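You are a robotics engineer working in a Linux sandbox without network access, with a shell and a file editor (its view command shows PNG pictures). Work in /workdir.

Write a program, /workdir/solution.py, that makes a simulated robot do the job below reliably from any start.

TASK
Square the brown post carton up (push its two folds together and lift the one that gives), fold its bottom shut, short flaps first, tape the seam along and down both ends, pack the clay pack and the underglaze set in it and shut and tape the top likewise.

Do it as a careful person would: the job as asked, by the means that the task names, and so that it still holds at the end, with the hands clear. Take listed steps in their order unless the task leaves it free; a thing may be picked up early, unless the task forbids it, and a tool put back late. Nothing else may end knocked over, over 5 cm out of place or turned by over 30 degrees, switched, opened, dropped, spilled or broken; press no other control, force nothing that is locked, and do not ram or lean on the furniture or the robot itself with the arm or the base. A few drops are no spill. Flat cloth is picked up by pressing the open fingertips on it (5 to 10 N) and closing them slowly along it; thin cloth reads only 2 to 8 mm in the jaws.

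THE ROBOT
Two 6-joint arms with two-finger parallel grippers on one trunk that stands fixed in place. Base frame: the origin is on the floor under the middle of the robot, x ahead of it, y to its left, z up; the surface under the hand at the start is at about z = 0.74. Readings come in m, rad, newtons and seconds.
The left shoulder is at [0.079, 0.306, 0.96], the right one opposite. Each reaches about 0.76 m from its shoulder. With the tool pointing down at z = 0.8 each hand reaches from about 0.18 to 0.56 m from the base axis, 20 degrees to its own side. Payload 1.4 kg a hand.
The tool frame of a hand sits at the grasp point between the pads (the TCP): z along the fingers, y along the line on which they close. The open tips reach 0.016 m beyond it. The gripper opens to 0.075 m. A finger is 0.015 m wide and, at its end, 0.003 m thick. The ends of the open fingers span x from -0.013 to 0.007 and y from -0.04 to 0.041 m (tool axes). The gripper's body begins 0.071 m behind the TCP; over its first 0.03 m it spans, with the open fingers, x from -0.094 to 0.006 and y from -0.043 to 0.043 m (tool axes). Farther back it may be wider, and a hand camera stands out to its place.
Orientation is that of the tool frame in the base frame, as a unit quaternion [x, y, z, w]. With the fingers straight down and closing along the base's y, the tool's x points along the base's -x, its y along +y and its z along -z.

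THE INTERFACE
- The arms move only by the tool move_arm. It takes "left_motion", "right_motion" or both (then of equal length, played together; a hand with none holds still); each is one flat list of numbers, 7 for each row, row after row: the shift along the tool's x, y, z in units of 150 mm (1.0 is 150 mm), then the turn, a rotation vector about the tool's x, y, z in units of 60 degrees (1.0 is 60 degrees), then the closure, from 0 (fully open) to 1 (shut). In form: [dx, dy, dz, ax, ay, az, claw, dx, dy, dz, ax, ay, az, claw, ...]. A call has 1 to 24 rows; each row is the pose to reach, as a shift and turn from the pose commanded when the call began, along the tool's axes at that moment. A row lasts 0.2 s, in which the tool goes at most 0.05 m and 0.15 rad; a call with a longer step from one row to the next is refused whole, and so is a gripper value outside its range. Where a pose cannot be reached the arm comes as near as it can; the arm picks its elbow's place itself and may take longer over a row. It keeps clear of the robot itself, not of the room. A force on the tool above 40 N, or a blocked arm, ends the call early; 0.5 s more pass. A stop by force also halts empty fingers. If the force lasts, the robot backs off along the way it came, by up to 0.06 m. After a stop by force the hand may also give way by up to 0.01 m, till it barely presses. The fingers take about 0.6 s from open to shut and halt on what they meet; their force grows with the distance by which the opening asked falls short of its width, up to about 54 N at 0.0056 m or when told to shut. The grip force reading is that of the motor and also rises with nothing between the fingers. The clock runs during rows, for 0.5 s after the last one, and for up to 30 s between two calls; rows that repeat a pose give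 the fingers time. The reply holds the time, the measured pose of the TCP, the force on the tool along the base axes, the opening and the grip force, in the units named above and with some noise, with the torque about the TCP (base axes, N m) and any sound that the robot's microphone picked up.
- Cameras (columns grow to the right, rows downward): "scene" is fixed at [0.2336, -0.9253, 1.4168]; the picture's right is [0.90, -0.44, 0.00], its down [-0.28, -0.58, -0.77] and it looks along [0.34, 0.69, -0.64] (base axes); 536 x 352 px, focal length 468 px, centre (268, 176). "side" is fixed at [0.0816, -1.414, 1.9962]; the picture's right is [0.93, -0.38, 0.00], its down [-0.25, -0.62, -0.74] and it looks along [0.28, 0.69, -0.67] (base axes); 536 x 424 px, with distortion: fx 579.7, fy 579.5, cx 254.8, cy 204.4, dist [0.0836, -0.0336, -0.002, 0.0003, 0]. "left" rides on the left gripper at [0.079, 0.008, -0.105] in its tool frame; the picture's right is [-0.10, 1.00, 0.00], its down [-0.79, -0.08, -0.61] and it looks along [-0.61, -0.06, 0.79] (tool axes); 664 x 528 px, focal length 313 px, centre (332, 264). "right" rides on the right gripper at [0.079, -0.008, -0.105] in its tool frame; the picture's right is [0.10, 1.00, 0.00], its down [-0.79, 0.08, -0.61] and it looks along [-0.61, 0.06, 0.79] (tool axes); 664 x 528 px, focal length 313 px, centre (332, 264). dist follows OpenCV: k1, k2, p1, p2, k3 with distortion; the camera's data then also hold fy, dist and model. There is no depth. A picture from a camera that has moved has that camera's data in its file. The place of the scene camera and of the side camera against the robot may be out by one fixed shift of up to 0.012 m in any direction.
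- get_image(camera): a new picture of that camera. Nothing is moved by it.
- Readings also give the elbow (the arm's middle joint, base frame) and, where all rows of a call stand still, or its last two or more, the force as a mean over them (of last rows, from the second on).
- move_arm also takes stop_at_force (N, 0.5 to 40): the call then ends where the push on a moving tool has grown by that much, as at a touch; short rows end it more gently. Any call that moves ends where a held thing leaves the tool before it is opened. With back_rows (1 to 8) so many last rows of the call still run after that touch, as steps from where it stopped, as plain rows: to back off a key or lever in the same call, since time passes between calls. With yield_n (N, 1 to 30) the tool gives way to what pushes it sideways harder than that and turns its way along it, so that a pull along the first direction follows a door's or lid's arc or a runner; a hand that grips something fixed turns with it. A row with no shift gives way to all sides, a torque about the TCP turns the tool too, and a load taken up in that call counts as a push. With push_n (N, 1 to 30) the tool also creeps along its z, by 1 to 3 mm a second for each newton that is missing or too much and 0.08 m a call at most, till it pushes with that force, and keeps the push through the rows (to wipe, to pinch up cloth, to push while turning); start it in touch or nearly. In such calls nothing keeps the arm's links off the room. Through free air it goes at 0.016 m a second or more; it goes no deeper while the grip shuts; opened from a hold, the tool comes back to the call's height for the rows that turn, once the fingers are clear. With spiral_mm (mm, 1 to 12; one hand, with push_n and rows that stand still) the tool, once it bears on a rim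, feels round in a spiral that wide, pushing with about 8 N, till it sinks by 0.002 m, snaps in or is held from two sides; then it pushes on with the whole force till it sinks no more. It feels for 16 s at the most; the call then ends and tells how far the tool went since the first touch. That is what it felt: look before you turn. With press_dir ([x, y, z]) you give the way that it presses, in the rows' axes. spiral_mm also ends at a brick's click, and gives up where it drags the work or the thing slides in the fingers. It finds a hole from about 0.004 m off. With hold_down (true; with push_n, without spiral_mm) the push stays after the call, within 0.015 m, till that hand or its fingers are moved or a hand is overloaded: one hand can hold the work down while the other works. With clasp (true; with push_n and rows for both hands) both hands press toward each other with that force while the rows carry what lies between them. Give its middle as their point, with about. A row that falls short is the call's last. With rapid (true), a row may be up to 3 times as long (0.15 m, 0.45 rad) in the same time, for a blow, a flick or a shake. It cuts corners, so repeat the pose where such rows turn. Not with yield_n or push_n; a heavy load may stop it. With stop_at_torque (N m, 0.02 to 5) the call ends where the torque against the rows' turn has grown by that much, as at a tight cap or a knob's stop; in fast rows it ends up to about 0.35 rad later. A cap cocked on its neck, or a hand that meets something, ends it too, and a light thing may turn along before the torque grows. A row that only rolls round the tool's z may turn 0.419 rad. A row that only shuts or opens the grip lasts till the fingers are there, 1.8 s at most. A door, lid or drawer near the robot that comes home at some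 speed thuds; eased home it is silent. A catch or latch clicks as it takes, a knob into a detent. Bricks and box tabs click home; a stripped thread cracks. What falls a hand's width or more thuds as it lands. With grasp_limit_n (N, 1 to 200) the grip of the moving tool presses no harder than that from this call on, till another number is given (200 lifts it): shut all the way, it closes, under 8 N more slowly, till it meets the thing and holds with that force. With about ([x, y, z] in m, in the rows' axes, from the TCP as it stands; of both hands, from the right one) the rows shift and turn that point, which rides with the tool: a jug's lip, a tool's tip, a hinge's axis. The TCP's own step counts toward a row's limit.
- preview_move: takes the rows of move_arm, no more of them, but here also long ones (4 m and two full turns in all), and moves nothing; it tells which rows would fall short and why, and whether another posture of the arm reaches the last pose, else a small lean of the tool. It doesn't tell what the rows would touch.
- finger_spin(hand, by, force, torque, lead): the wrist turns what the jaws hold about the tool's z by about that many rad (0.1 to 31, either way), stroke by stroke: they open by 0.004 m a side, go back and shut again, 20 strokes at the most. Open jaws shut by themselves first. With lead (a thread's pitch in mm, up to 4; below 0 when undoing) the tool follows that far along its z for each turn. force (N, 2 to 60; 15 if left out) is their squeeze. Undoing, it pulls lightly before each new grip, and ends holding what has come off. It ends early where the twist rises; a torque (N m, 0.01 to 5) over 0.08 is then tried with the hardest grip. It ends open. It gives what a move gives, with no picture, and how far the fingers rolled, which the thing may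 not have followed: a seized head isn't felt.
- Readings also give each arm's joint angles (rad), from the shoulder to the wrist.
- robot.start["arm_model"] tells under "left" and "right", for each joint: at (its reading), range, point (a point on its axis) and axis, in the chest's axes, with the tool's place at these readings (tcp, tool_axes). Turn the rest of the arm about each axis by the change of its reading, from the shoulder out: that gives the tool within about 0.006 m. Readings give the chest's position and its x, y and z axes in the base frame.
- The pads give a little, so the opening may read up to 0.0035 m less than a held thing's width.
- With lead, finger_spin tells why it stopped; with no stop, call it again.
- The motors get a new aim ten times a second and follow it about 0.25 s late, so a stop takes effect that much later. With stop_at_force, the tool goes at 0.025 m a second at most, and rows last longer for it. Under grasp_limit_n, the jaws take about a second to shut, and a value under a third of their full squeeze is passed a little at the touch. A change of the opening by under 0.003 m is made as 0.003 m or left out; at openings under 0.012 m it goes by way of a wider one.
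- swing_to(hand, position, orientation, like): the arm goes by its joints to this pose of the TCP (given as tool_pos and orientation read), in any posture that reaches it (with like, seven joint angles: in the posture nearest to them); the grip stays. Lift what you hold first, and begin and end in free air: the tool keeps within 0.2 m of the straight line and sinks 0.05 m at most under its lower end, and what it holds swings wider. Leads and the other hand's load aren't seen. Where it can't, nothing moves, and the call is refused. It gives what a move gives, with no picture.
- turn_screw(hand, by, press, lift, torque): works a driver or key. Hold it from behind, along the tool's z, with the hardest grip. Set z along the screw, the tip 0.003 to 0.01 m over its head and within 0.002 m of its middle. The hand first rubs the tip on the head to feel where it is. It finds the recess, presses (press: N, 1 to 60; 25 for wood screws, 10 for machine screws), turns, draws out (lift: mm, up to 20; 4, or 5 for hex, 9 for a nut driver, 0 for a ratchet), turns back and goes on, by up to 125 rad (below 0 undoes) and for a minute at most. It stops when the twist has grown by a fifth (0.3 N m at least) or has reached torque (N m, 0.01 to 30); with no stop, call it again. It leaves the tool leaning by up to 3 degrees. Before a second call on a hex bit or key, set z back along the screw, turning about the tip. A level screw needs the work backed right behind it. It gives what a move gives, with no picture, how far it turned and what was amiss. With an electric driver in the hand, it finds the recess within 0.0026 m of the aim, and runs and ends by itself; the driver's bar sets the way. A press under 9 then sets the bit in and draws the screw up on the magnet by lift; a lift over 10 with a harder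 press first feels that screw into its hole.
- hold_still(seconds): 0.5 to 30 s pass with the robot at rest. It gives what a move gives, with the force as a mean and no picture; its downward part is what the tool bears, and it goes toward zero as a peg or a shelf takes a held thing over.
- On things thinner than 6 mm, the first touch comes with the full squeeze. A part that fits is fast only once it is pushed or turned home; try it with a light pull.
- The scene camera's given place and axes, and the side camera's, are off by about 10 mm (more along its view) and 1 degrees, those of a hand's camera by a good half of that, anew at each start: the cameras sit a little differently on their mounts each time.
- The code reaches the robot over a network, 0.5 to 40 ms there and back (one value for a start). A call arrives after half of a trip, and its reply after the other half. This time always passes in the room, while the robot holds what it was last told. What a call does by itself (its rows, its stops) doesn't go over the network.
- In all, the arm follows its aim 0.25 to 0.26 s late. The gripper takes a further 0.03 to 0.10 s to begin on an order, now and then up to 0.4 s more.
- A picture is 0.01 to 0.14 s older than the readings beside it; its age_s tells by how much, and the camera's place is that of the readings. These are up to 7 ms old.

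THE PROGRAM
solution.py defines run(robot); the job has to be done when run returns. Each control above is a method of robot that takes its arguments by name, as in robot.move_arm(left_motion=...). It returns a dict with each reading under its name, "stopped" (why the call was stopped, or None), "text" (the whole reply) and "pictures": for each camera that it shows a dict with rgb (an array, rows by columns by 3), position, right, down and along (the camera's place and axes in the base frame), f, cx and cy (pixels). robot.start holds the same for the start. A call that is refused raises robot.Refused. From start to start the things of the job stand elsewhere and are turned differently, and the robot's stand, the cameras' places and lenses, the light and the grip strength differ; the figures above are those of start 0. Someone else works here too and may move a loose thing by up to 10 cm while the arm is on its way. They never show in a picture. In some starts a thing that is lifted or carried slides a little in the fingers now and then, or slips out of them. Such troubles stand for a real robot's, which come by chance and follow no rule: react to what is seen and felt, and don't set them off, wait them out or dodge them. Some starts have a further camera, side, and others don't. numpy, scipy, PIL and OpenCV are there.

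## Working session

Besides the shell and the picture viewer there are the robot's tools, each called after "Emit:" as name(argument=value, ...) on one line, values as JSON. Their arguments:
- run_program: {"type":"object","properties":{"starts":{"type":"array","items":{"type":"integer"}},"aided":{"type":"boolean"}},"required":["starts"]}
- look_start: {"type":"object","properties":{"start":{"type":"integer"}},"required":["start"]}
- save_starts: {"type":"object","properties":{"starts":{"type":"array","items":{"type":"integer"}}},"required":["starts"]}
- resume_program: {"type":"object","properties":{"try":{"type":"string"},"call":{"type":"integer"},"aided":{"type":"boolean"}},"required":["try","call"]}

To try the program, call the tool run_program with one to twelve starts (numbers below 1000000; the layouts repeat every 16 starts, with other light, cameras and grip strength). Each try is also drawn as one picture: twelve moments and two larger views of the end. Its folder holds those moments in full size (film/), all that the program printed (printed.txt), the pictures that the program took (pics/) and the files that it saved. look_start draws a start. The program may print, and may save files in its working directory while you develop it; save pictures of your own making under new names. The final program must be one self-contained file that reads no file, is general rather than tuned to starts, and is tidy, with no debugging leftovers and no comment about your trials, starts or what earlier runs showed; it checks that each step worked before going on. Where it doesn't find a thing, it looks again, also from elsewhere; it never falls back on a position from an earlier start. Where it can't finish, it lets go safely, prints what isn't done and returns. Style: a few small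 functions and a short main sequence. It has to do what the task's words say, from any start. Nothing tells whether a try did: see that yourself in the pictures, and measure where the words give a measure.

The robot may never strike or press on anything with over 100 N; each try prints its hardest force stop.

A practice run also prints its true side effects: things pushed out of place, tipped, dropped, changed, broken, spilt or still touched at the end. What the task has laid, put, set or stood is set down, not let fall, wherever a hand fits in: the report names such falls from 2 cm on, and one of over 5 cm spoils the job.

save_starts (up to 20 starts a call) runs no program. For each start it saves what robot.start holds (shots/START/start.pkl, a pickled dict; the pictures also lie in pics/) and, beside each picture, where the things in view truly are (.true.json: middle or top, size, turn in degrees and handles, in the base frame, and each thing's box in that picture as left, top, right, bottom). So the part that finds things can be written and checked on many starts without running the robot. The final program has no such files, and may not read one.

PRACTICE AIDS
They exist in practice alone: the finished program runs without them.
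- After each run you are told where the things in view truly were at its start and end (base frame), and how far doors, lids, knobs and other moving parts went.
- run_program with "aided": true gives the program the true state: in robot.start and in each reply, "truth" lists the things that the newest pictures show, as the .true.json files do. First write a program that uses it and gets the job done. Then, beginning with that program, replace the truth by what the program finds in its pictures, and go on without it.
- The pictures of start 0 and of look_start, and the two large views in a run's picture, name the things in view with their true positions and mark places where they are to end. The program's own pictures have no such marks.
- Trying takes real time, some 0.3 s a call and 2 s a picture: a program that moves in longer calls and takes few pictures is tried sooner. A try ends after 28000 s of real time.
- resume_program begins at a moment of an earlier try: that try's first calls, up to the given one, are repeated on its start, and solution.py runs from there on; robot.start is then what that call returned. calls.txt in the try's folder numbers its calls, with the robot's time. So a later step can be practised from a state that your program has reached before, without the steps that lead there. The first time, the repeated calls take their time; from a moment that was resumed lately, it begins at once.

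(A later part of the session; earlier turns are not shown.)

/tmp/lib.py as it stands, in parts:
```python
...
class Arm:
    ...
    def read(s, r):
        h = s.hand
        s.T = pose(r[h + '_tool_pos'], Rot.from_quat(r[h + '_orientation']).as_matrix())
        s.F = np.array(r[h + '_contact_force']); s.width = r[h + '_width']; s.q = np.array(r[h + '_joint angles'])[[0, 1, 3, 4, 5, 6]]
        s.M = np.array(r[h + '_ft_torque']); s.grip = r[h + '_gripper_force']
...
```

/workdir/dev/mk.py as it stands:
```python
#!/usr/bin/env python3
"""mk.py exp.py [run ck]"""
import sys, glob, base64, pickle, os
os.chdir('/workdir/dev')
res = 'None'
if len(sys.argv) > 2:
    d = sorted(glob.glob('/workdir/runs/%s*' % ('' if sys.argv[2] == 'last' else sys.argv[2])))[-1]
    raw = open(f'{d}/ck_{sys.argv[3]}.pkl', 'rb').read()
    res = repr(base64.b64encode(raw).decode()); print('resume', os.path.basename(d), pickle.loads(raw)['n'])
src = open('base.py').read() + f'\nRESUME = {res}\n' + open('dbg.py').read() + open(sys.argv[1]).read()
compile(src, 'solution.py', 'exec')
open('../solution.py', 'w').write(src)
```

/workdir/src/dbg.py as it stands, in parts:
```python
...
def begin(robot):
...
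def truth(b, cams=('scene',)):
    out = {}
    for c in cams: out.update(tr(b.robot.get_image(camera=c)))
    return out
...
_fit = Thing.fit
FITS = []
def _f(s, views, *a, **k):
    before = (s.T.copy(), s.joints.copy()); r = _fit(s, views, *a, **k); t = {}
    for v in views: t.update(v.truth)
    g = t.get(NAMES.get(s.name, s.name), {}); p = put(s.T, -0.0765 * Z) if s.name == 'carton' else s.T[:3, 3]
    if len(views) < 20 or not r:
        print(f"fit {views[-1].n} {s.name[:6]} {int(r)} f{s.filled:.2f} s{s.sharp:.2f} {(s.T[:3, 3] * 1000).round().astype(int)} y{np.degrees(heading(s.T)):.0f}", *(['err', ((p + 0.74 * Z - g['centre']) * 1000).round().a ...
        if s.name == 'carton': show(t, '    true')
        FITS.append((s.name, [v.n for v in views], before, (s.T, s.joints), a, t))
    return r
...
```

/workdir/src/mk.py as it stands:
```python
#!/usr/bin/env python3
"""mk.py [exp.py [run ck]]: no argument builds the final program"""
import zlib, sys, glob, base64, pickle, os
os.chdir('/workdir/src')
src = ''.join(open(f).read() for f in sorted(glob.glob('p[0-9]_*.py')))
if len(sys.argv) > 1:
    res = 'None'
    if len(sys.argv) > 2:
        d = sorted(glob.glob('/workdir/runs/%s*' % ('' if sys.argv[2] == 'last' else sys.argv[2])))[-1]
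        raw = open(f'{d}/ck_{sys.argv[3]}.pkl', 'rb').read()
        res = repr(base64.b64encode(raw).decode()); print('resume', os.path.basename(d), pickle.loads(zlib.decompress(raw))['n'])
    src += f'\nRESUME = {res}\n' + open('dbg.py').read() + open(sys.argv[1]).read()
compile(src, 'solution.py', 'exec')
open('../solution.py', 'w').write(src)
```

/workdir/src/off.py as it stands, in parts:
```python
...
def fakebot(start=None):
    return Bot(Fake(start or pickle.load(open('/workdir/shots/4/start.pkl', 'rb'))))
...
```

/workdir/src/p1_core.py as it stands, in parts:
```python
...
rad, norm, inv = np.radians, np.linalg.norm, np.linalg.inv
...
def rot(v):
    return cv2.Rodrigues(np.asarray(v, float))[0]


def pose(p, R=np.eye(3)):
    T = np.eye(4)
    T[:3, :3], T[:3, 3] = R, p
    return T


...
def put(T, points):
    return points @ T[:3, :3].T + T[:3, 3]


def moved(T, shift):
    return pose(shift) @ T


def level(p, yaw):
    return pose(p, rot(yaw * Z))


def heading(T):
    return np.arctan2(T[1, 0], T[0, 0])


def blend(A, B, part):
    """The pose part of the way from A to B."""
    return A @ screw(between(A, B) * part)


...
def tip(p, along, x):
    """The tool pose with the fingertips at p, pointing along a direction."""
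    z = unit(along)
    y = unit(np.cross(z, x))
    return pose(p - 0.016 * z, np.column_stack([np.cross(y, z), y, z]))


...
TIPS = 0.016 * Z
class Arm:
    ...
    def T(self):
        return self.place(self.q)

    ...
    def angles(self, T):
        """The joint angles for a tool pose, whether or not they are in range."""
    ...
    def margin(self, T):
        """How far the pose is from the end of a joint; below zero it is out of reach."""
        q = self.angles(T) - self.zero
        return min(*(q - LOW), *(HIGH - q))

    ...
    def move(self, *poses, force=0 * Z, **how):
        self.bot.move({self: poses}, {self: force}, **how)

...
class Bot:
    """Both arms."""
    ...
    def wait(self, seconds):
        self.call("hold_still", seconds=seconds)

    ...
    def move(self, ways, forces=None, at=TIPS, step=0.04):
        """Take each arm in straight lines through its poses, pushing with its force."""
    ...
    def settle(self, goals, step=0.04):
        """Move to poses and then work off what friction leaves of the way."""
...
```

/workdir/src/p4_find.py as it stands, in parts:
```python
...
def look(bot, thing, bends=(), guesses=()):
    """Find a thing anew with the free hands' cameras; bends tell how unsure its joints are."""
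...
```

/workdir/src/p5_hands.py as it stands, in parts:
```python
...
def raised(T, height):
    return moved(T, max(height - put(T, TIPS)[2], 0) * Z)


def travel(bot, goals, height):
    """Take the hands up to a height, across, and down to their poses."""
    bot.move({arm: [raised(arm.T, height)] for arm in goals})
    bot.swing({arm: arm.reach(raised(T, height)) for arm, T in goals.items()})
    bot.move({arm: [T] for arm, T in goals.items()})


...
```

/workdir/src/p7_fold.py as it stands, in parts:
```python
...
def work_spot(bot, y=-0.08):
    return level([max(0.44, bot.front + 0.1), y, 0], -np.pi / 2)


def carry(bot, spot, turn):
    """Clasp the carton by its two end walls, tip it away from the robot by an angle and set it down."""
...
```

Emit:
resume_program(try="041_start4", call=145, aided=true)

```text
start 4: the program ran to its end; ended at 251 s after 32 calls; force stops 0; side effects: post carton right is still touched; post carton back is still touched; picture: runs/042_start4/film.png
truly, at the start (base frame, m): brown post carton middle [0.503, -0.067, 0.742], turned -91.0 degrees; clay pack middle [0.441, 0.291, 0.757], turned -136.0 degrees; brown post carton inside top [0.459, -0.066, 0.818], turned -91.0 degrees; underglaze set middle [0.432, 0.163, 0.758], turned 16.0 degrees; red tape gun middle [0.511, -0.511, 0.769], turned 27.0 degrees; brown post carton left bottom flap middle [0.419, -0.03, 0.748], turned to 0.0 degrees (shut 90.0, open 0.0); brown post carton front bottom flap middle [0.415, -0.065, 0.742], turned to 0.0 degrees (shut 90.0, open 0.0); brown post carton left wall middle [0.504, -0.032, 0.748], turned to 2.0 degrees (shut 90.0, open 0.0); brown post carton right bottom flap middle [0.414, -0.25, 0.744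], turned to -0.0 degrees (shut 90.0, open 0.0); brown post carton back bottom flap middle [0.411, -0.215, 0.751], turned to 0.0 degrees (shut 90.0, open 0.0); brown post carton right wall middle [0.499, -0.252, 0.744], turned to 2.0 degrees (shut 90.0, open 0.0); brown post carton left top flap middle [0.589, -0.034, 0.748], turned to 0.0 degrees (shut 90.0, open 0.0); brown post carton back wall middle [0.5, -0.217, 0.751], turned to 178.0 degrees (shut 90.0, open 0.0); brown post carton front top flap middle [0.592, -0.069, 0.742], turned to 0.0 degrees (shut 90.0, open 0.0); cloths class drawer middle [0.434, -0.892, 1.005], slid to 0.0 (shut 0.0, open 0.176); kidneys class drawer middle [0.434, -0.892, 0.897], slid to 0.0 (shut 0.0, open 0.176)
truly, at the end (base frame, m): brown post carton middle [0.417, -0.065, 0.789], turned -82.0 degrees; clay pack middle [0.502, 0.359, 0.757], turned 180.0 degrees; brown post carton inside top [0.369, -0.038, 0.858], turned -82.0 degrees; underglaze set middle [0.374, 0.36, 0.758], turned 0.0 degrees; brown post carton right wall middle [0.432, -0.173, 0.913], turned to 57.3 degrees (shut 90.0, open 0.0); brown post carton right bottom flap middle [0.348, -0.185, 0.912], turned to -0.0 degrees (shut 90.0, open 0.0); brown post carton right top flap middle [0.516, -0.162, 0.912], turned to -0.0 degrees (shut 90.0, open 0.0); brown post carton back wall middle [0.42, -0.081, 0.941], turned to 122.7 degrees (shut 90.0, open 0.0); brown post carton left wall middle [0.405, 0.027, 0.818], turned to 57.3 degrees (shut 90.0, open 0.0); brown post carton back top flap middle [0.508, -0.07, 0.941], turned to 0.0 degrees (shut 90.0, open 0.0); brown post carton left top flap middle [0.489, 0.038, 0.818], turned to -0.0 degrees (shut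 90.0, open 0.0); brown post carton back bottom flap middle [0.331, -0.093, 0.941], turned to 0.0 degrees (shut 90.0, open 0.0); brown post carton left bottom flap middle [0.321, 0.016, 0.818], turned to -0.4 degrees (shut 90.0, open 0.0); brown post carton front top flap middle [0.505, -0.053, 0.79], turned to 1.2 degrees (shut 90.0, open 0.0); brown post carton front bottom flap middle [0.329, -0.076, 0.789], turned to 0.5 degrees (shut 90.0, open 0.0); red tape gun middle [0.511, -0.511, 0.769], turned 27.0 degrees
truly, parts that move: brown post carton left bottom flap turns from 90 (shut) to 0 (open) degrees: 0 at the start, -0.4 to 0 on the way, -0.4 at the end; brown post carton front bottom flap turns from 90 (shut) to 0 (open) degrees: 0 at the start, -0.1 to 0.5 on the way, 0.5 at the end; brown post carton left wall turns from 90 (shut) to 0 (open) degrees: 2 at the start, 2 to 133.3 on the way, 57.3 at the end; brown post carton right bottom flap turns from 90 (shut) to 0 (open) degrees: -0 at the start, -0 to -0 on the way, -0 at the end; brown post carton back bottom flap turns from 90 (shut) to 0 (open) degrees: 0 at the start, 0 to 0 on the way, 0 at the end; brown post carton right wall turns from 90 (shut) to 0 (open) degrees: 2 at the start, 2 to 133.3 on the way, 57.3 at the end; brown post carton left top flap turns from 90 (shut) to 0 (open) degrees: 0 at the start, 0 to 0 on the way, -0 at the end; brown post carton back wall turns from 90 (shut) to 0 (open) degrees: 178 at the start, 46.7 to 178 on the way, 122.7 at the end
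clasp L [476  61  78] F[-2 11  1] R [ 484 -162   79] F[  1 -10  -1]
     bb=0 fb=-0 lb=-0 rb=-0 bt=0 ft=0 lt=0 rt=-0 lw=90 | [0.486, -0.054, 0.742] y-90 t0 
0 0.33 L [473  63  83] F[ 2  9 -3] R [ 479 -162   83] F[  1 -10  -3]
     bb=0 fb=-0 lb=-0 rb=-0 bt=0 ft=0 lt=0 rt=-0 lw=90 | [0.481, -0.053, 0.746] y-90 t1 
0 0.66 L [475  63  94] F[ 2 10 -3] R [ 483 -161   94] F[ 1 -9 -2]
     bb=0 fb=-0 lb=-0 rb=-0 bt=0 ft=0 lt=0 rt=-0 lw=90 | [0.484, -0.053, 0.757] y-89 t1 
0 1 L [475  63 103] F[ 0  9 -3] R [ 482 -161  103] F[ 2 -9 -1]
     bb=0 fb=-0 lb=-0 rb=-0 bt=0 ft=0 lt=0 rt=-0 lw=90 | [0.483, -0.053, 0.766] y-90 t1 
1 0.5 L [456  50 129] F[ 0 10 -3] R [ 457 -175  134] F[ 1 -9 -3]
     bb=0 fb=-0 lb=-0 rb=-0 bt=0 ft=0 lt=0 rt=-0 lw=89 | [0.461, -0.066, 0.794] y-91 t2 
1 1 L [439  34 164] F[ 2  9 -4] R [ 438 -191  169] F[ 2 -8 -2]
     bb=0 fb=-0 lb=-0 rb=-0 bt=0 ft=0 lt=0 rt=-0 lw=88 | [0.443, -0.082, 0.829] y-92 t2 
2 0.5 L [438  34 160] F[ 0  9 -4] R [ 437 -191  169] F[  1 -10  -3]
     bb=0 fb=-0 lb=-0 rb=-0 bt=0 ft=0 lt=0 rt=-0 lw=88 | [0.432, -0.082, 0.828] y-92 t9 
2 1 L [432  27 165] F[-1  3 -4] R [ 434 -184  170] F[ 1 -3 -2]
     bb=0 fb=-0 lb=-0 rb=-0 bt=0 ft=1 lt=-0 rt=-0 lw=64 | [0.424, -0.073, 0.795] y-87 t22 
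3 0.5 L [423  13 178] F[-1  1 -1] R [ 426 -176  170] F[ 1 -1 -1]
     bb=0 fb=0 lb=-0 rb=-0 bt=0 ft=1 lt=-0 rt=-0 lw=55 | [0.422, -0.064, 0.791] y-80 t27 
3 1 L [425  13 182] F[-1  0 -2] R [ 428 -176  175] F[ 2 -2 -1]
     bb=0 fb=0 lb=-0 rb=-0 bt=0 ft=1 lt=-0 rt=-0 lw=57 | [0.417, -0.065, 0.789] y-82 t26
```

```bash
cd /workdir; ls runs/042_start4/pics | grep png | tr '\n' ' '; cat dev/mon.py
```

```text
170_right.png 180_scene.png 182_scene.png 183_left.png 185_scene.png 186_left.png 188_scene.png 189_left.png 191_scene.png 192_left.png 194_scene.png 195_left.png 197_scene.png 199_scene.png 201_scene.png 203_scene.png #!/usr/bin/env python3
"""mon.py run_dir|last pattern[,pattern] [cols] [scale] : montage to v/a.png"""
import sys, glob, cv2, numpy as np, os
d = sys.argv[1]
if d == 'last': d = sorted(glob.glob('/workdir/runs/*'))[-1]
elif not os.path.isdir(d): d = sorted(glob.glob('/workdir/runs/%s*' % d))[-1]
fs = []
for p in sys.argv[2].split(','):
    sl = slice(None)
    if '@' in p:
        p, s = p.split('@'); sl = slice(*[int(x) if x else None for x in s.split(':')])
    fs += sorted(glob.glob(f'{d}/{p}.png') or glob.glob(f'{d}/pics/*{p}.png'))[sl]
cols = int(sys.argv[3]) if len(sys.argv) > 3 else 3
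sc = float(sys.argv[4]) if len(sys.argv) > 4 else 1
crop = [int(x) for x in sys.argv[5].split(',')] if len(sys.argv) > 5 else None
ims = []
for f in fs:
    im = cv2.imread(f)
    if crop: im = im[crop[1]:crop[3], crop[0]:crop[2]]
    im = cv2.resize(im, None, fx=sc, fy=sc, interpolation=cv2.INTER_AREA if sc < 1 else cv2.INTER_CUBIC)
    cv2.putText(im, os.path.basename(f)[:-4], (3, 14), 0, 0.5, (0, 255, 255), 1); ims.append(im)
h = max(i.shape[0] for i in ims); w = max(i.shape[1] for i in ims)
cols = min(cols, len(ims))
out = np.zeros((h * ((len(ims) + cols - 1) // cols), w * cols, 3), np.uint8)
for k, i in enumerate(ims): out[k // cols * h:k // cols * h + i.shape[0], k % cols * w:k % cols * w + i.shape[1]] = i
cv2.imwrite('/workdir/v/a.png', out); print(d, len(ims), out.shape)
```

```bash
cd /workdir; python3 dev/mon.py 042 194_scene,197_scene,199_scene,201_scene 2 2 130,20,400,200
```

```text
/workdir/runs/042_start4 4 (720, 1080, 3)
```

View /workdir/v/a.png

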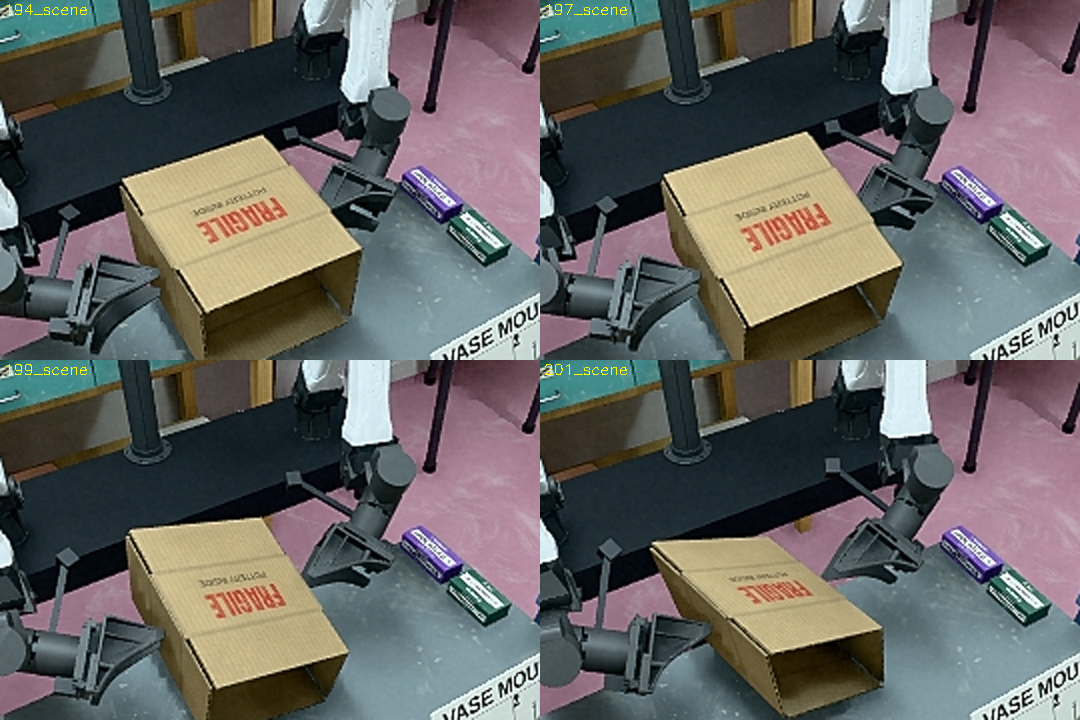

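```bash
cd /workdir/src; cat > x4.py <<'E'
def walls(b, tag):
    t = truth(b, ('scene', 'side')); r = b.robot.last; s = f'{tag:>8} '
    for a in b.arms:
        w = t.get(a.name + ' wall'); s += f"{a.name[0]} tip {(put(a.T, TIPS) * 1000).round().astype(int)} y{a.T[:3, 1].round(2)} F{np.array(r[a.name + '_contact_force']).round().astype(int)} wall {((np.array(w['centre']) - 0.74 * Z) * 1000).round().astype(int) if w else None} {w['now'] if w else ''} | "
    print(s, t['brown post carton']['tilt'])
def run(robot):
    b = begin(robot); mv = Bot.move
    def slow(s, ways, forces=None, **k):
        n = len(next(iter(ways.values())))
        if n > 5:
            mv(s, {a: w[:2] for a, w in ways.items()}, forces, **k); walls(s, 'high')
            s.wait(10); walls(s, 'waited')
            for part in np.linspace(0, 1, 7)[1:]:
                mv(s, {a: [blend(w[1], w[2], part)] for a, w in ways.items()}, forces, **k); walls(s, f'{part:.2f}')
            raise SystemExit
        mv(s, ways, forces, **k)
    Bot.move = slow
    try: carry(b, work_spot(b), np.pi / 2)
    except SystemExit: pass
E
python3 mk.py x4.py 041 square_up
```

```text
resume 041_start4 145
```

Emit:
resume_program(try="041_start4", call=145, aided=true)

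```text
start 4: the program ran to its end; ended at 260 s after 34 calls; force stops 0; side effects: post carton right is still touched; post carton left is still touched; picture: runs/043_start4/film.png
truly, at the start (base frame, m): brown post carton middle [0.503, -0.067, 0.742], turned -91.0 degrees; clay pack middle [0.441, 0.291, 0.757], turned -136.0 degrees; brown post carton inside top [0.459, -0.066, 0.818], turned -91.0 degrees; underglaze set middle [0.432, 0.163, 0.758], turned 16.0 degrees; red tape gun middle [0.511, -0.511, 0.769], turned 27.0 degrees; brown post carton left bottom flap middle [0.419, -0.03, 0.748], turned to 0.0 degrees (shut 90.0, open 0.0); brown post carton front bottom flap middle [0.415, -0.065, 0.742], turned to 0.0 degrees (shut 90.0, open 0.0); brown post carton left wall middle [0.504, -0.032, 0.748], turned to 2.0 degrees (shut 90.0, open 0.0); brown post carton right bottom flap middle [0.414, -0.25, 0.744], turned to -0.0 degrees (shut 90.0, open 0.0); brown post carton back bottom flap middle [0.411, -0.215, 0.751], turned to 0.0 degrees (shut 90.0, open 0.0); brown post carton right wall middle [0.499, -0.252, 0.744], turned to 2.0 degrees (shut 90.0, open 0.0); brown post carton left top flap middle [0.589, -0.034, 0.748], turned to 0.0 degrees (shut 90.0, open 0.0); brown post carton back wall middle [0.5, -0.217, 0.751], turned to 178.0 degrees (shut 90.0, open 0.0); brown post carton front top flap middle [0.592, -0.069, 0.742], turned to 0.0 degrees (shut 90.0, open 0.0); cloths class drawer middle [0.434, -0.892, 1.005], slid to 0.0 (shut 0.0, open 0.176); kidneys class drawer middle [0.434, -0.892, 0.897], slid to 0.0 (shut 0.0, open 0.176)
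truly, at the end (base frame, m): brown post carton middle [0.426, -0.07, 0.794], turned -86.0 degrees; clay pack middle [0.502, 0.359, 0.757], turned 180.0 degrees; brown post carton inside top [0.385, -0.044, 0.869], turned -86.0 degrees; underglaze set middle [0.374, 0.36, 0.758], turned 0.0 degrees; brown post carton right wall middle [0.438, -0.183, 0.908], turned to 62.2 degrees (shut 90.0, open 0.0); brown post carton right bottom flap middle [0.353, -0.186, 0.914], turned to -0.0 degrees (shut 90.0, open 0.0); brown post carton left wall middle [0.425, 0.027, 0.832], turned to 62.2 degrees (shut 90.0, open 0.0); brown post carton right top flap middle [0.522, -0.18, 0.903], turned to -0.0 degrees (shut 90.0, open 0.0); brown post carton left bottom flap middle [0.34, 0.024, 0.838], turned to -0.4 degrees (shut 90.0, open 0.0); brown post carton left top flap middle [0.509, 0.03, 0.826], turned to -0.0 degrees (shut 90.0, open 0.0); brown post carton back wall middle [0.437, -0.087, 0.946], turned to 117.8 degrees (shut 90.0, open 0.0); brown post carton back bottom flap middle [0.348, -0.09, 0.952], turned to 0.0 degrees (shut 90.0, open 0.0); brown post carton back top flap middle [0.525, -0.083, 0.94], turned to 0.0 degrees (shut 90.0, open 0.0); brown post carton front bottom flap middle [0.337, -0.073, 0.8], turned to -0.0 degrees (shut 90.0, open 0.0); brown post carton front top flap middle [0.514, -0.066, 0.789], turned to 1.1 degrees (shut 90.0, open 0.0); red tape gun middle [0.511, -0.511, 0.769], turned 27.0 degrees
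truly, parts that move: brown post carton left bottom flap turns from 90 (shut) to 0 (open) degrees: 0 at the start, -0.4 to 0 on the way, -0.4 at the end; brown post carton front bottom flap turns from 90 (shut) to 0 (open) degrees: 0 at the start, 0 to 0 on the way, -0 at the end; brown post carton left wall turns from 90 (shut) to 0 (open) degrees: 2 at the start, 2 to 90.1 on the way, 62.2 at the end; brown post carton right bottom flap turns from 90 (shut) to 0 (open) degrees: -0 at the start, -0 to -0 on the way, -0 at the end; brown post carton back bottom flap turns from 90 (shut) to 0 (open) degrees: 0 at the start, 0 to 0 on the way, 0 at the end; brown post carton right wall turns from 90 (shut) to 0 (open) degrees: 2 at the start, 2 to 90.1 on the way, 62.2 at the end; brown post carton left top flap turns from 90 (shut) to 0 (open) degrees: 0 at the start, 0 to 0 on the way, -0 at the end; brown post carton back wall turns from 90 (shut) to 0 (open) degrees: 178 at the start, 89.9 to 178 on the way, 117.8 at the end
clasp L [475  62  80] F[-2 10  1] R [ 480 -161   80] F[  0 -10   3]
     bb=0 fb=0 lb=-0 rb=-0 bt=0 ft=0 lt=0 rt=-0 lw=90 | [0.484, -0.053, 0.742] y-90 t0 
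    high l tip [440  33 167] y[-0.26  0.   -0.96] F[ 1  9 -2] wall [448  29 165] 90.0 | r tip [ 438 -192  167] y[ 0.27 -0.01  0.96] F[ 2 -8 -2] wall [ 442 -195  165] 90.0 |  1
  waited l tip [440  33 167] y[-0.26  0.   -0.96] F[ 2 10 -2] wall [447  29 165] 89.9 | r tip [ 438 -193  167] y[ 0.27 -0.01  0.96] F[ 1 -8 -3] wall [ 442 -195  165] 89.9 |  1
    0.17 l tip [440  33 167] y[-0.3   0.01 -0.95] F[-1  9  0] wall [447  29 165] 89.8 | r tip [ 437 -192  167] y[ 0.31 -0.01  0.95] F[  0 -10  -2] wall [ 441 -195  166] 89.8 |  3
    0.33 l tip [440  33 166] y[-0.34  0.   -0.94] F[ 0  8 -1] wall [447  29 164] 89.6 | r tip [ 437 -192  168] y[ 0.35 -0.    0.94] F[-1 -8 -2] wall [ 441 -195  166] 89.6 |  6
    0.50 l tip [439  34 164] y[-0.39  0.01 -0.92] F[-1  7 -3] wall [447  29 161] 88.8 | r tip [ 437 -192  169] y[ 0.4  -0.    0.92] F[-1 -8 -3] wall [ 441 -195  167] 88.8 |  9
    0.67 l tip [440  33 164] y[-0.43  0.01 -0.9 ] F[ 0  8 -3] wall [447  29 162] 88.8 | r tip [ 437 -192  168] y[ 0.44 -0.01  0.9 ] F[-1 -7 -1] wall [ 441 -194  167] 88.8 |  11
    0.83 l tip [441  34 164] y[-0.47  0.01 -0.88] F[ 0  8 -3] wall [448  29 162] 89.3 | r tip [ 437 -192  168] y[ 0.47 -0.    0.88] F[-1 -9 -2] wall [ 440 -194  166] 89.3 |  13
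    1.00 l tip [431  25 165] y[-0.51  0.02 -0.86] F[-2  4 -3] wall [425  27  92] 62.3 | r tip [ 434 -185  170] y[0.51 0.   0.86] F[ 2 -4  0] wall [ 438 -183  168] 62.3 |  21
```

```bash
cd /workdir; tail -12 runs/043_start4/calls.txt | cut -c1-330; cd src; cat > o_t.py <<'E'
exec(open('off.py').read())
b=fakebot()
for phi in range(15,106,15):
    F=level([0.44,-0.08,0.17],-np.pi/2)@pose(0*Z,rot(-rad(phi)*X))
    print(phi,*[np.degrees(a.angles(F@tip(a.side*.113*X,[-.82*a.side,.57,0],-Y))).round() for a in b.arms])
E
python3 o_t.py
```

```text
168 257.7 s move_arm
169 257.7 s get_image
170 257.7 s get_image
171 258.6 s move_arm
172 258.6 s get_image
173 258.6 s get_image
174 259.5 s move_arm
175 259.5 s get_image
176 259.6 s get_image
177 260.4 s move_arm
178 260.5 s get_image
179 260.5 s get_image
15 [ 16.  34. 139. -73.  51.  95.] [-12.  31. 140. -59.  23.  82.]
30 [ 16.  28. 137. -53.  49. 100.] [-12.  24. 134. -27.  25.  76.]
45 [ 16.  25. 132. -33.  47. 105.] [-12.  23. 126.   1.  28.  72.]
60 [ 15.  24. 125. -14.  44. 109.] [-11.  26. 116.  24.  31.  71.]
75 [ 14.  27. 116.   5.  41. 111.] [-11.  31. 105.  44.  33.  71.]
90 [ 14.  31. 106.  24.  37. 113.] [-10.  38.  94.  62.  36.  73.]
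105 [ 13.  37.  95.  44.  34. 113.] [-10.  45.  83.  79.  38.  75.]
```

```bash
cd /workdir/src; cat > x4.py <<'E'
def trial(b, phi0=15, f=8, beta=35, claw=0.3, way=1, h=0.17):
    c = b.carton; lean = pose(0 * Z, rot(-rad(phi0) * X)); start = level(c.T[:3, 3], heading(c.frame)) @ lean
    cb, sb = np.cos(rad(beta)), np.sin(rad(beta))
    def hands(frames, gap=0.113): return {a: [F @ tip(a.side * gap * X, [-cb * a.side, sb, 0], -Y) for F in frames] for a in b.arms}
    sq = {a: -f * a.side * start[:3, 0] for a in b.arms}; b.left.claw = b.right.claw = claw
    travel(b, {a: T for a, (T,) in hands([start], 0.16).items()}, 0.26)
    b.settle({a: T for a, (T,) in hands([start], 0.122).items()}, step=0.015)
    b.move(hands([start]), sq, step=0.005)
    high = moved(start, (h - 0.078) * Z); b.move(hands([high]), sq, step=0.012); out = []; ok = True
    for d in range(0, 41, 5):
        F = high @ pose(0 * Z, rot(-rad(d) * way * X)); b.move(hands([F]), sq, step=0.012)
        gap = norm(put(b.left.T, TIPS) - put(b.right.T, TIPS)); out.append(round(gap * 1000))
        if gap < 0.214: ok = False; break
    print(dict(phi0=phi0, f=f, beta=beta, claw=claw, way=way, h=h), ok, d, out)
    if ok: b.move(hands([high, start]), sq, step=0.012)
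    else: F = F
    b.move(hands([start if ok else F], 0.18), step=0.01); b.move({a: [raised(a.T, 0.26)] for a in b.arms})
    look(b, c, [0.05])
def run(robot):
    b = begin(robot)
    for k in (dict(phi0=35), dict(f=4), dict(f=14), dict(beta=15), dict(claw=0.0), dict(claw=0.6)): trial(b, **k)
E
python3 mk.py x4.py 041 square_up; sed -i 's/^    if len(views) < 20 or not r:/    if QUIET: FITS.append((s.name, [v.n for v in views], before, (s.T, s.joints), a, t))\n    elif len(views) < 20 or not r:/; s/^FITS = \[\]/FITS = []; QUIET = False/' dbg.py; echo "QUIET = True" >> x4.py; python3 mk.py x4.py 041 square_up
```

```text
resume 041_start4 145
resume 041_start4 145
```

Emit:
resume_program(try="041_start4", call=145)

```text
start 4: the program ran to its end; ended at 425 s after 127 calls; force stops 0; side effects: none; picture: runs/044_start4/film.png
truly, at the start (base frame, m): brown post carton middle [0.503, -0.067, 0.742], turned -91.0 degrees; clay pack middle [0.441, 0.291, 0.757], turned -136.0 degrees; brown post carton inside top [0.459, -0.066, 0.818], turned -91.0 degrees; underglaze set middle [0.432, 0.163, 0.758], turned 16.0 degrees; red tape gun middle [0.511, -0.511, 0.769], turned 27.0 degrees; brown post carton left bottom flap middle [0.419, -0.03, 0.748], turned to 0.0 degrees (shut 90.0, open 0.0); brown post carton front bottom flap middle [0.415, -0.065, 0.742], turned to 0.0 degrees (shut 90.0, open 0.0); brown post carton left wall middle [0.504, -0.032, 0.748], turned to 2.0 degrees (shut 90.0, open 0.0); brown post carton right bottom flap middle [0.414, -0.25, 0.744], turned to -0.0 degrees (shut 90.0, open 0.0); brown post carton back bottom flap middle [0.411, -0.215, 0.751], turned to 0.0 degrees (shut 90.0, open 0.0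); brown post carton right wall middle [0.499, -0.252, 0.744], turned to 2.0 degrees (shut 90.0, open 0.0); brown post carton left top flap middle [0.589, -0.034, 0.748], turned to 0.0 degrees (shut 90.0, open 0.0); brown post carton back wall middle [0.5, -0.217, 0.751], turned to 178.0 degrees (shut 90.0, open 0.0); brown post carton front top flap middle [0.592, -0.069, 0.742], turned to 0.0 degrees (shut 90.0, open 0.0); cloths class drawer middle [0.434, -0.892, 1.005], slid to 0.0 (shut 0.0, open 0.176); kidneys class drawer middle [0.434, -0.892, 0.897], slid to 0.0 (shut 0.0, open 0.176)
truly, at the end (base frame, m): brown post carton middle [0.376, 0.077, 0.742], turned -69.0 degrees; clay pack middle [0.502, 0.359, 0.757], turned 180.0 degrees; brown post carton inside top [0.334, 0.061, 0.818], turned -69.0 degrees; underglaze set middle [0.374, 0.36, 0.758], turned 0.0 degrees; brown post carton left wall middle [0.342, 0.163, 0.817], turned to 74.6 degrees (shut 90.0, open 0.0); brown post carton left bottom flap middle [0.263, 0.132, 0.817], turned to -0.4 degrees (shut 90.0, open 0.0); brown post carton back bottom flap middle [0.307, 0.008, 0.89], turned to 0.1 degrees (shut 90.0, open 0.0); brown post carton left top flap middle [0.421, 0.193, 0.817], turned to -0.0 degrees (shut 90.0, open 0.0); brown post carton right bottom flap middle [0.344, -0.077, 0.815], turned to -0.0 degrees (shut 90.0, open 0.0); brown post carton back wall middle [0.39, 0.04, 0.89], turned to 105.4 degrees (shut 90.0, open 0.0); brown post carton back top flap middle [0.473, 0.072, 0.89], turned to 0.1 degrees (shut 90.0, open 0.0); brown post carton right wall middle [0.423, -0.046, 0.816], turned to 74.6 degrees (shut 90.0, open 0.0); brown post carton front bottom flap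 middle [0.293, 0.045, 0.742], turned to 0.5 degrees (shut 90.0, open 0.0); brown post carton right top flap middle [0.503, -0.015, 0.815], turned to -0.0 degrees (shut 90.0, open 0.0); brown post carton front top flap middle [0.458, 0.109, 0.742], turned to 1.0 degrees (shut 90.0, open 0.0)
truly, parts that move: brown post carton left bottom flap turns from 90 (shut) to 0 (open) degrees: 0 at the start, -0.4 to 0 on the way, -0.4 at the end; brown post carton front bottom flap turns from 90 (shut) to 0 (open) degrees: 0 at the start, 0 to 0.9 on the way, 0.5 at the end; brown post carton left wall turns from 90 (shut) to 0 (open) degrees: 2 at the start, 2 to 90.2 on the way, 74.6 at the end; brown post carton right bottom flap turns from 90 (shut) to 0 (open) degrees: -0 at the start, -0 to -0 on the way, -0 at the end; brown post carton back bottom flap turns from 90 (shut) to 0 (open) degrees: 0 at the start, 0 to 0.1 on the way, 0.1 at the end; brown post carton right wall turns from 90 (shut) to 0 (open) degrees: 2 at the start, 2 to 90.2 on the way, 74.6 at the end; brown post carton left top flap turns from 90 (shut) to 0 (open) degrees: 0 at the start, 0 to 0 on the way, -0 at the end; brown post carton back wall turns from 90 (shut) to 0 (open) degrees: 178 at the start, 89.8 to 178 on the way, 105.4 at the end
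{'phi0': 35, 'f': 8, 'beta': 35, 'claw': 0.3, 'way': 1, 'h': 0.17} False 20 [224, 224, 225, 215, 207]
{'phi0': 15, 'f': 4, 'beta': 35, 'claw': 0.3, 'way': 1, 'h': 0.17} False 25 [227, 227, 226, 221, 214, 214]
{'phi0': 15, 'f': 14, 'beta': 35, 'claw': 0.3, 'way': 1, 'h': 0.17} False 15 [223, 223, 223, 174]
{'phi0': 15, 'f': 8, 'beta': 15, 'claw': 0.3, 'way': 1, 'h': 0.17} True 40 [223, 223, 223, 223, 223, 223, 224, 223, 223]
NOTE 227 the right forearm leant on something, up to 9 N
LEAN ('left', 235) (9.1, 0.1, [0.37, 0.18, 0.08], [-7.0, 63.0, 155.0, -115.0, 43.0, 93.0])
LEAN ('left', 236) (10.3, 0.2, [0.38, 0.15, 0.08], [3.0, 63.0, 154.0, -115.0, 52.0, 95.0])
LEAN ('left', 237) (10.3, 0.2, [0.38, 0.15, 0.08], [3.0, 63.0, 154.0, -115.0, 52.0, 95.0])
LEAN ('left', 238) (10.3, 0.2, [0.38, 0.15, 0.08], [3.0, 63.0, 154.0, -115.0, 52.0, 95.0])
LEAN ('left', 239) (10.3, 0.2, [0.38, 0.15, 0.08], [3.0, 63.0, 154.0, -115.0, 52.0, 95.0])
LEAN ('left', 240) (10.4, 0.2, [0.38, 0.14, 0.08], [5.0, 62.0, 153.0, -114.0, 54.0, 96.0])
{'phi0': 15, 'f': 8, 'beta': 35, 'claw': 0.0, 'way': 1, 'h': 0.17} False 15 [226, 226, 226, 212]
LEAN ('left', 255) (9.9, 0.2, [0.34, 0.21, 0.08], [-14.0, 67.0, 160.0, -123.0, 37.0, 91.0])
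LEAN ('left', 256) (12.0, 0.2, [0.35, 0.17, 0.08], [-3.0, 67.0, 159.0, -124.0, 48.0, 94.0])
LEAN ('left', 257) (12.0, 0.2, [0.35, 0.17, 0.08], [-3.0, 67.0, 159.0, -124.0, 48.0, 94.0])
LEAN ('left', 258) (12.0, 0.2, [0.35, 0.17, 0.08], [-3.0, 67.0, 159.0, -124.0, 48.0, 94.0])
LEAN ('left', 259) (12.0, 0.2, [0.35, 0.17, 0.08], [-3.0, 67.0, 159.0, -124.0, 48.0, 94.0])
LEAN ('left', 260) (12.3, 0.2, [0.36, 0.16, 0.08], [-1.0, 67.0, 159.0, -124.0, 51.0, 95.0])
{'phi0': 15, 'f': 8, 'beta': 35, 'claw': 0.6, 'way': 1, 'h': 0.17} False 15 [226, 226, 226, 208]
```

```bash
cd /workdir/src; cat > o_t.py <<'E'
exec(open('off.py').read())
b=fakebot()
def H(a,x,y,z,phi,beta,gap=.113,sx=-1):
    F=level([x,y,z],-np.pi/2)@pose(0*Z,rot(-rad(phi)*X))
    return F@tip(a.side*gap*X,[-np.cos(rad(beta))*a.side,np.sin(rad(beta)),0],sx*Y)
for x,y in ((.44,-.08),(.47,-.12),(.44,0),(.47,0)):
  for a in b.arms:
    print(x,y,a.name)
    for beta in (10,15,20,25):
        s=''
        for z in (.078,.17):
            for phi in range(-15,136,15): s+='%4d'%np.degrees(a.margin(H(a,x,y,z,phi,beta)))
            s+=' |'
        print('  ',beta,s)
E
python3 o_t.py
```

```text
0.44 -0.08 left
   10  -12  -5   2   7   0  -9 -17 -26 -35 -45 -56 |  -1   6  14   7   0  -9 -17 -26 -35 -45 -56 |
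   15  -18  -8   1  10   3  -2  -9 -14 -20 -24 -27 |  -6   3  14  10   3  -2  -9 -14 -20 -24 -27 |
   20  -22 -11   0  11   6   0  -3  -7 -10 -12 -10 | -11   0  13  11   6   0  -3  -7 -10 -12 -10 |
   25  -26 -15  -2  12   7   3   0  -3  -4  -4  -2 | -15  -1  13  12   7   3   0  -3  -4  -4  -2 |
0.44 -0.08 right
   10 -106-150  -2   0   2   5   7   5  -1  -7 -14 |-103-144  -2   0   2   5   1  -4 -10 -16 -22 |
   15  -62  -8  -1   1   4   7  10  13   6  -3 -12 | -56  -2  -1   1   4   7  10   6  -3 -12 -21 |
   20  -48 -12   2   5   8  11  14  17  12   0 -12 | -40   0   2   5   8  11  14  12   0 -10 -21 |
   25  -45 -15   7   9  12  15  18  21  15   1 -12 | -36  -2   7   9  12  15  18  17   3 -10 -22 |
0.47 -0.12 left
   10   -3   2   9   5  -4 -14 -24 -35 -46 -59 -56 |   6  13  14   5  -4 -14 -24 -35 -46 -59 -56 |
   15   -8   0   8   7   0  -8 -16 -24 -32 -40 -49 |   1  10  15   7   0  -8 -16 -24 -32 -40 -49 |
   20  -13  -3   6   9   2  -4 -10 -16 -21 -26 -28 |  -3   7  16   9   2  -4 -10 -16 -21 -26 -28 |
   25  -17  -6   5  10   4  -1  -6 -11 -14 -16 -15 |  -7   5  17  10   4  -1  -6 -11 -14 -16 -15 |
0.47 -0.12 right
   10 -111-132 -31 -16 -10  -9 -11 -15 -19 -24 -29 |-113-132 -36 -23 -17 -17 -19 -22 -26 -30 -35 |
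   15  -93-141  -1   2   6   9   5  -2 -11 -19 -28 | -91-137  -1   2   6   3  -4 -11 -19 -27 -35 |
   20  -63  -3   0   4   8  12  16   6  -4 -16 -28 | -58  -2   0   4   8  12   7  -3 -14 -25 -35 |
   25  -48  -7   3   7  11  16  20  13   0 -14 -29 | -42   1   3   7  11  16  15   1 -11 -24 -37 |
0.44 0 left
   10  -22  -6   4   4   4   4   4   4   4   4   4 | -12   4   4   4   4   4   4   4   4   4   3 |
   15  -26 -10   7   9   9   9   9   9   9   9   9 | -15   2   9   9   9   9   9   9   9   9   0 |
   20  -30 -13   4  14  14  14  14  14  14  14   6 | -19   0  14  14  14  14  14  14  14  12  -4 |
   25  -33 -17   1  19  19  19  19  19  19  19   3 | -22  -3  17  19  19  19  19  19  19   9  -7 |
0.44 0 right
   10  -22  -6   4   4   4   4   4   4   4   4   4 | -12   4   4   4   4   4   4   4   4   4   3 |
   15  -26 -10   7   9   9   9   9   9   9   9   9 | -15   2   9   9   9   9   9   9   9   9   0 |
   20  -30 -13   4  14  14  14  14  14  14  14   6 | -19   0  14  14  14  14  14  14  14  12  -4 |
   25  -33 -17   1  19  19  19  19  19  19  19   3 | -22  -3  17  19  19  19  19  19  19   9  -7 |
0.47 0 left
   10  -16   0   4   4   4   4   4   4   4   4   4 |  -6   4   4   4   4   4   4   4   4   4  -2 |
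   15  -20  -4   9   9   9   9   9   9   9   9   2 | -10   7   9   9   9   9   9   9   9   9  -6 |
   20  -23  -7  10  14  14  14  14  14  14  14   0 | -13   4  14  14  14  14  14  14  14   6 -10 |
   25  -27 -10   7  19  19  19  19  19  19  15  -4 | -17   1  19  19  19  19  19  19  19   3 -14 |
0.47 0 right
   10  -16   0   4   4   4   4   4   4   4   4   4 |  -6   4   4   4   4   4   4   4   4   4  -2 |
   15  -20  -4   9   9   9   9   9   9   9   9   2 | -10   7   9   9   9   9   9   9   9   9  -6 |
   20  -23  -7  10  14  14  14  14  14  14  14   0 | -13   4  14  14  14  14  14  14  14   6 -10 |
   25  -27 -10   7  19  19  19  19  19  19  15  -4 | -17   1  19  19  19  19  19  19  19   3 -14 |
```

```bash
cd /workdir/src; sed -i 's/for beta in (10,15,20,25):/for beta in (15,25,35):/; s/H(a,x,y,z,phi,beta)))/H(a,x,y,z,phi,beta,sx=1)))/; s/((.44,-.08),(.47,-.12),(.44,0),(.47,0))/((.44,-.08),(.47,-.12),(.44,-.04),(.45,0))/' o_t.py; python3 o_t.py
```

```text
0.44 -0.08 left
   15  -34 -25 -13   0  16  21  18  15  11   8   5 | -23 -10   4  21  24  21  18  15  11   8   5 |
   25  -40 -30 -15   3  24  33  29  24  20  15  12 | -30 -14   5  26  33  33  29  24  20  15   4 |
   35  -44 -32 -15   7  30  39  39  34  28  24  -4 | -34 -16   7  25  34  45  39  34  28   9 -26 |
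0.44 -0.08 right
   15  -75 -28 -10 -19 -19 -16 -11  -6  -1 -12 -28 | -68 -12 -10 -19 -19 -16 -11  -6 -11 -25 -39 |
   25  -59 -36  -2  11   8   7   8  10  12  -6 -28 | -51 -18  11  11   8   7   8  10  -3 -21 -42 |
   35  -61 -43 -15  18  19  19  19  19  16  -5 -34 | -53 -25  12  19  19  19  19  19   0 -21 -49 |
0.47 -0.12 left
   15  -23 -15  -5   7  20  25  22  18  14  10   6 | -13  -2  10  24  28  25  22  18  14  10   6 |
   25  -29 -19  -5  11  29  36  31  26  21  16  11 | -19  -5  11  30  41  36  31  26  21  16   3 |
   35  -33 -21  -4  15  36  48  42  35  29  20 -13 | -23  -6  13  36  45  48  42  35  29   1 -19 |
0.47 -0.12 right
   15 -119-167 -49 -60 -47 -36 -27 -18 -16 -34 -50 |-115-158 -49 -60 -47 -36 -27 -18 -30 -47 -60 |
   25  -61 -26   3  -6  -8  -7  -4   0  -4 -26 -45 | -54 -11   3  -6  -8  -7  -4  -1 -19 -48 -55 |
   35  -57 -33   0  11   8   7   8  10   2 -24 -43 | -49 -16  16  11   8   7   8   7 -14 -43 -52 |
0.44 -0.04 left
   15  -38 -28 -14   2  18  16  14  11   9   7   5 | -27 -12   5  20  18  16  14  11   9   7   5 |
   25  -45 -33 -17   4  27  28  25  21  18  15   3 | -34 -17   5  23  31  28  25  21  18  14 -10 |
   35  -50 -37 -18   6  26  36  36  32  28  18 -12 | -40 -20   6  21  31  40  36  32  25   1 -33 |
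0.44 -0.04 right
   15  -51 -29  -1   6   7   8   8   9  10   1 -17 | -41 -13   5   6   7   8   8   9   5 -11 -28 |
   25  -54 -37 -12  16  19  19  19  19  19   3 -19 | -44 -19  11  19  19  19  19  19   9 -11 -32 |
   35  -58 -43 -19  11  24  30  30  29  25   2 -26 | -49 -25   8  18  29  30  30  29   8 -13 -45 |
0.45 0 left
   15  -41 -27  -9  12  12  11  10   9   8   8  -3 | -30 -11  10  12  12  11  10   9   8   5 -16 |
   25  -47 -33 -14  10  24  23  21  19  18  13 -12 | -36 -16   8  24  24  23  21  19  18  -1 -27 |
   35  -52 -38 -17   9  27  35  32  30  27   7 -30 | -42 -21   7  21  31  35  32  30  15  -9 -40 |
0.45 0 right
   15  -41 -27  -9  12  12  11  10   9   8   8  -3 | -30 -11  10  12  12  11  10   9   8   5 -16 |
   25  -47 -33 -14  10  24  23  21  19  18  13 -12 | -36 -16   8  24  24  23  21  19  18  -1 -27 |
   35  -52 -38 -17   9  27  35  32  30  27   7 -30 | -42 -21   7  21  31  35  32  30  15  -9 -40 |
```

```bash
cd /workdir/src; sed -i 's/way=1, h=0.17):/way=1, h=0.17, sx=-1):/; s/sb, 0\], -Y)/sb, 0], sx * Y)/; s/way=way, h=h)/sx=sx)/; s/for k in (dict.*/for k in (dict(phi0=25, beta=20, sx=1), dict(phi0=25, beta=25, sx=1), dict(beta=20), dict(phi0=25, beta=30, sx=1), dict(beta=25), dict(phi0=25, beta=36, sx=1)): trial(b, **k)/' x4.py; python3 mk.py x4.py 041 square_up
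```

```text
resume 041_start4 145
```

Emit:
resume_program(try="041_start4", call=145)

```text
start 4: the program ran to its end; ended at 411 s after 122 calls; force stops 0; side effects: none; picture: runs/045_start4/film.png
truly, at the start (base frame, m): brown post carton middle [0.503, -0.067, 0.742], turned -91.0 degrees; clay pack middle [0.441, 0.291, 0.757], turned -136.0 degrees; brown post carton inside top [0.459, -0.066, 0.818], turned -91.0 degrees; underglaze set middle [0.432, 0.163, 0.758], turned 16.0 degrees; red tape gun middle [0.511, -0.511, 0.769], turned 27.0 degrees; brown post carton left bottom flap middle [0.419, -0.03, 0.748], turned to 0.0 degrees (shut 90.0, open 0.0); brown post carton front bottom flap middle [0.415, -0.065, 0.742], turned to 0.0 degrees (shut 90.0, open 0.0); brown post carton left wall middle [0.504, -0.032, 0.748], turned to 2.0 degrees (shut 90.0, open 0.0); brown post carton right bottom flap middle [0.414, -0.25, 0.744], turned to -0.0 degrees (shut 90.0, open 0.0); brown post carton back bottom flap middle [0.411, -0.215, 0.751], turned to 0.0 degrees (shut 90.0, open 0.0); brown post carton right wall middle [0.499, -0.252, 0.744], turned to 2.0 degrees (shut 90.0, open 0.0); brown post carton left top flap middle [0.589, -0.034, 0.748], turned to 0.0 degrees (shut 90.0, open 0.0); brown post carton back wall middle [0.5, -0.217, 0.751], turned to 178.0 degrees (shut 90.0, open 0.0); brown post carton front top flap middle [0.592, -0.069, 0.742], turned to 0.0 degrees (shut 90.0, open 0.0); cloths class drawer middle [0.434, -0.892, 1.005], slid to 0.0 (shut 0.0, open 0.176); kidneys class drawer middle [0.434, -0.892, 0.897], slid to 0.0 (shut 0.0, open 0.176)
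truly, at the end (base frame, m): brown post carton middle [0.355, 0.085, 0.742], turned -73.0 degrees; clay pack middle [0.502, 0.359, 0.757], turned 180.0 degrees; brown post carton inside top [0.313, 0.072, 0.818], turned -73.0 degrees; underglaze set middle [0.374, 0.36, 0.758], turned 0.0 degrees; brown post carton left wall middle [0.325, 0.182, 0.818], turned to 82.5 degrees (shut 90.0, open 0.0); brown post carton left bottom flap middle [0.244, 0.156, 0.818], turned to 1.3 degrees (shut 90.0, open 0.0); brown post carton left top flap middle [0.407, 0.207, 0.818], turned to 0.2 degrees (shut 90.0, open 0.0); brown post carton back wall middle [0.361, 0.066, 0.894], turned to 97.5 degrees (shut 90.0, open 0.0); brown post carton back bottom flap middle [0.276, 0.04, 0.894], turned to 0.1 degrees (shut 90.0, open 0.0); brown post carton right bottom flap middle [0.31, -0.056, 0.818], turned to 1.2 degrees (shut 90.0, open 0.0); brown post carton back top flap middle [0.446, 0.092, 0.894], turned to 0.1 degrees (shut 90.0, open 0.0); brown post carton right wall middle [0.391, -0.031, 0.818], turned to 82.5 degrees (shut 90.0, open 0.0); brown post carton right top flap middle [0.472, -0.006, 0.818], turned to -0.0 degrees (shut 90.0, open 0.0); brown post carton front bottom flap middle [0.271, 0.059, 0.742], turned to 0.2 degrees (shut 90.0, open 0.0); brown post carton front top flap middle [0.44, 0.111, 0.742], turned to 1.1 degrees (shut 90.0, open 0.0)
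truly, parts that move: brown post carton left bottom flap turns from 90 (shut) to 0 (open) degrees: 0 at the start, -0.4 to 5.2 on the way, 1.3 at the end; brown post carton front bottom flap turns from 90 (shut) to 0 (open) degrees: 0 at the start, 0 to 0.3 on the way, 0.2 at the end; brown post carton left wall turns from 90 (shut) to 0 (open) degrees: 2 at the start, 2 to 114.7 on the way, 82.5 at the end; brown post carton right bottom flap turns from 90 (shut) to 0 (open) degrees: -0 at the start, -0 to 2.3 on the way, 1.2 at the end; brown post carton back bottom flap turns from 90 (shut) to 0 (open) degrees: 0 at the start, 0 to 0.2 on the way, 0.1 at the end; brown post carton right wall turns from 90 (shut) to 0 (open) degrees: 2 at the start, 2 to 114.7 on the way, 82.5 at the end; brown post carton left top flap turns from 90 (shut) to 0 (open) degrees: 0 at the start, 0 to 0.2 on the way, 0.2 at the end; brown post carton back wall turns from 90 (shut) to 0 (open) degrees: 178 at the start, 65.3 to 178 on the way, 97.5 at the end
{'phi0': 25, 'f': 8, 'beta': 20, 'claw': 0.3, 'sx': 1} False 40 [222, 223, 221, 223, 222, 223, 221, 218, 201]
{'phi0': 25, 'f': 8, 'beta': 25, 'claw': 0.3, 'sx': 1} False 20 [224, 224, 224, 224, 199]
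{'phi0': 15, 'f': 8, 'beta': 20, 'claw': 0.3, 'sx': -1} True 40 [224, 224, 224, 224, 224, 224, 224, 225, 224]
{'phi0': 25, 'f': 8, 'beta': 30, 'claw': 0.3, 'sx': 1} False 10 [223, 224, 198]
LEAN ('left', 234) (9.0, 0.1, [0.36, 0.19, 0.08], [-11.0, 66.0, 154.0, -118.0, 35.0, 94.0])
LEAN ('left', 235) (9.0, 0.1, [0.36, 0.19, 0.08], [-11.0, 66.0, 154.0, -118.0, 35.0, 94.0])
LEAN ('left', 236) (9.5, 0.1, [0.36, 0.18, 0.08], [-8.0, 66.0, 153.0, -118.0, 37.0, 95.0])
{'phi0': 15, 'f': 8, 'beta': 25, 'claw': 0.3, 'sx': -1} False 35 [225, 225, 225, 225, 225, 225, 225, 211]
LEAN ('left', 254) (24.2, 0.7, [0.32, 0.19, 0.08], [21.0, 77.0, 178.0, -150.0, 76.0, -73.0])
LEAN ('left', 255) (15.7, 0.8, [0.34, 0.16, 0.08], [32.0, 62.0, 174.0, -131.0, 86.0, -70.0])
LEAN ('left', 256) (15.7, 0.8, [0.34, 0.16, 0.08], [32.0, 62.0, 174.0, -131.0, 86.0, -70.0])
LEAN ('left', 257) (15.7, 0.8, [0.34, 0.16, 0.08], [32.0, 62.0, 174.0, -131.0, 86.0, -70.0])
LEAN ('left', 258) (15.7, 0.8, [0.34, 0.16, 0.08], [32.0, 62.0, 174.0, -131.0, 86.0, -70.0])
LEAN ('left', 259) (12.5, 0.6, [0.34, 0.15, 0.08], [34.0, 59.0, 172.0, -127.0, 88.0, -70.0])
{'phi0': 25, 'f': 8, 'beta': 36, 'claw': 0.3, 'sx': 1} False 0 [162]
LEAN ('left', 262) (13.2, 0.3, [0.32, 0.21, 0.17], [14.0, -28.0, 186.0, -52.0, 68.0, -75.0])
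```

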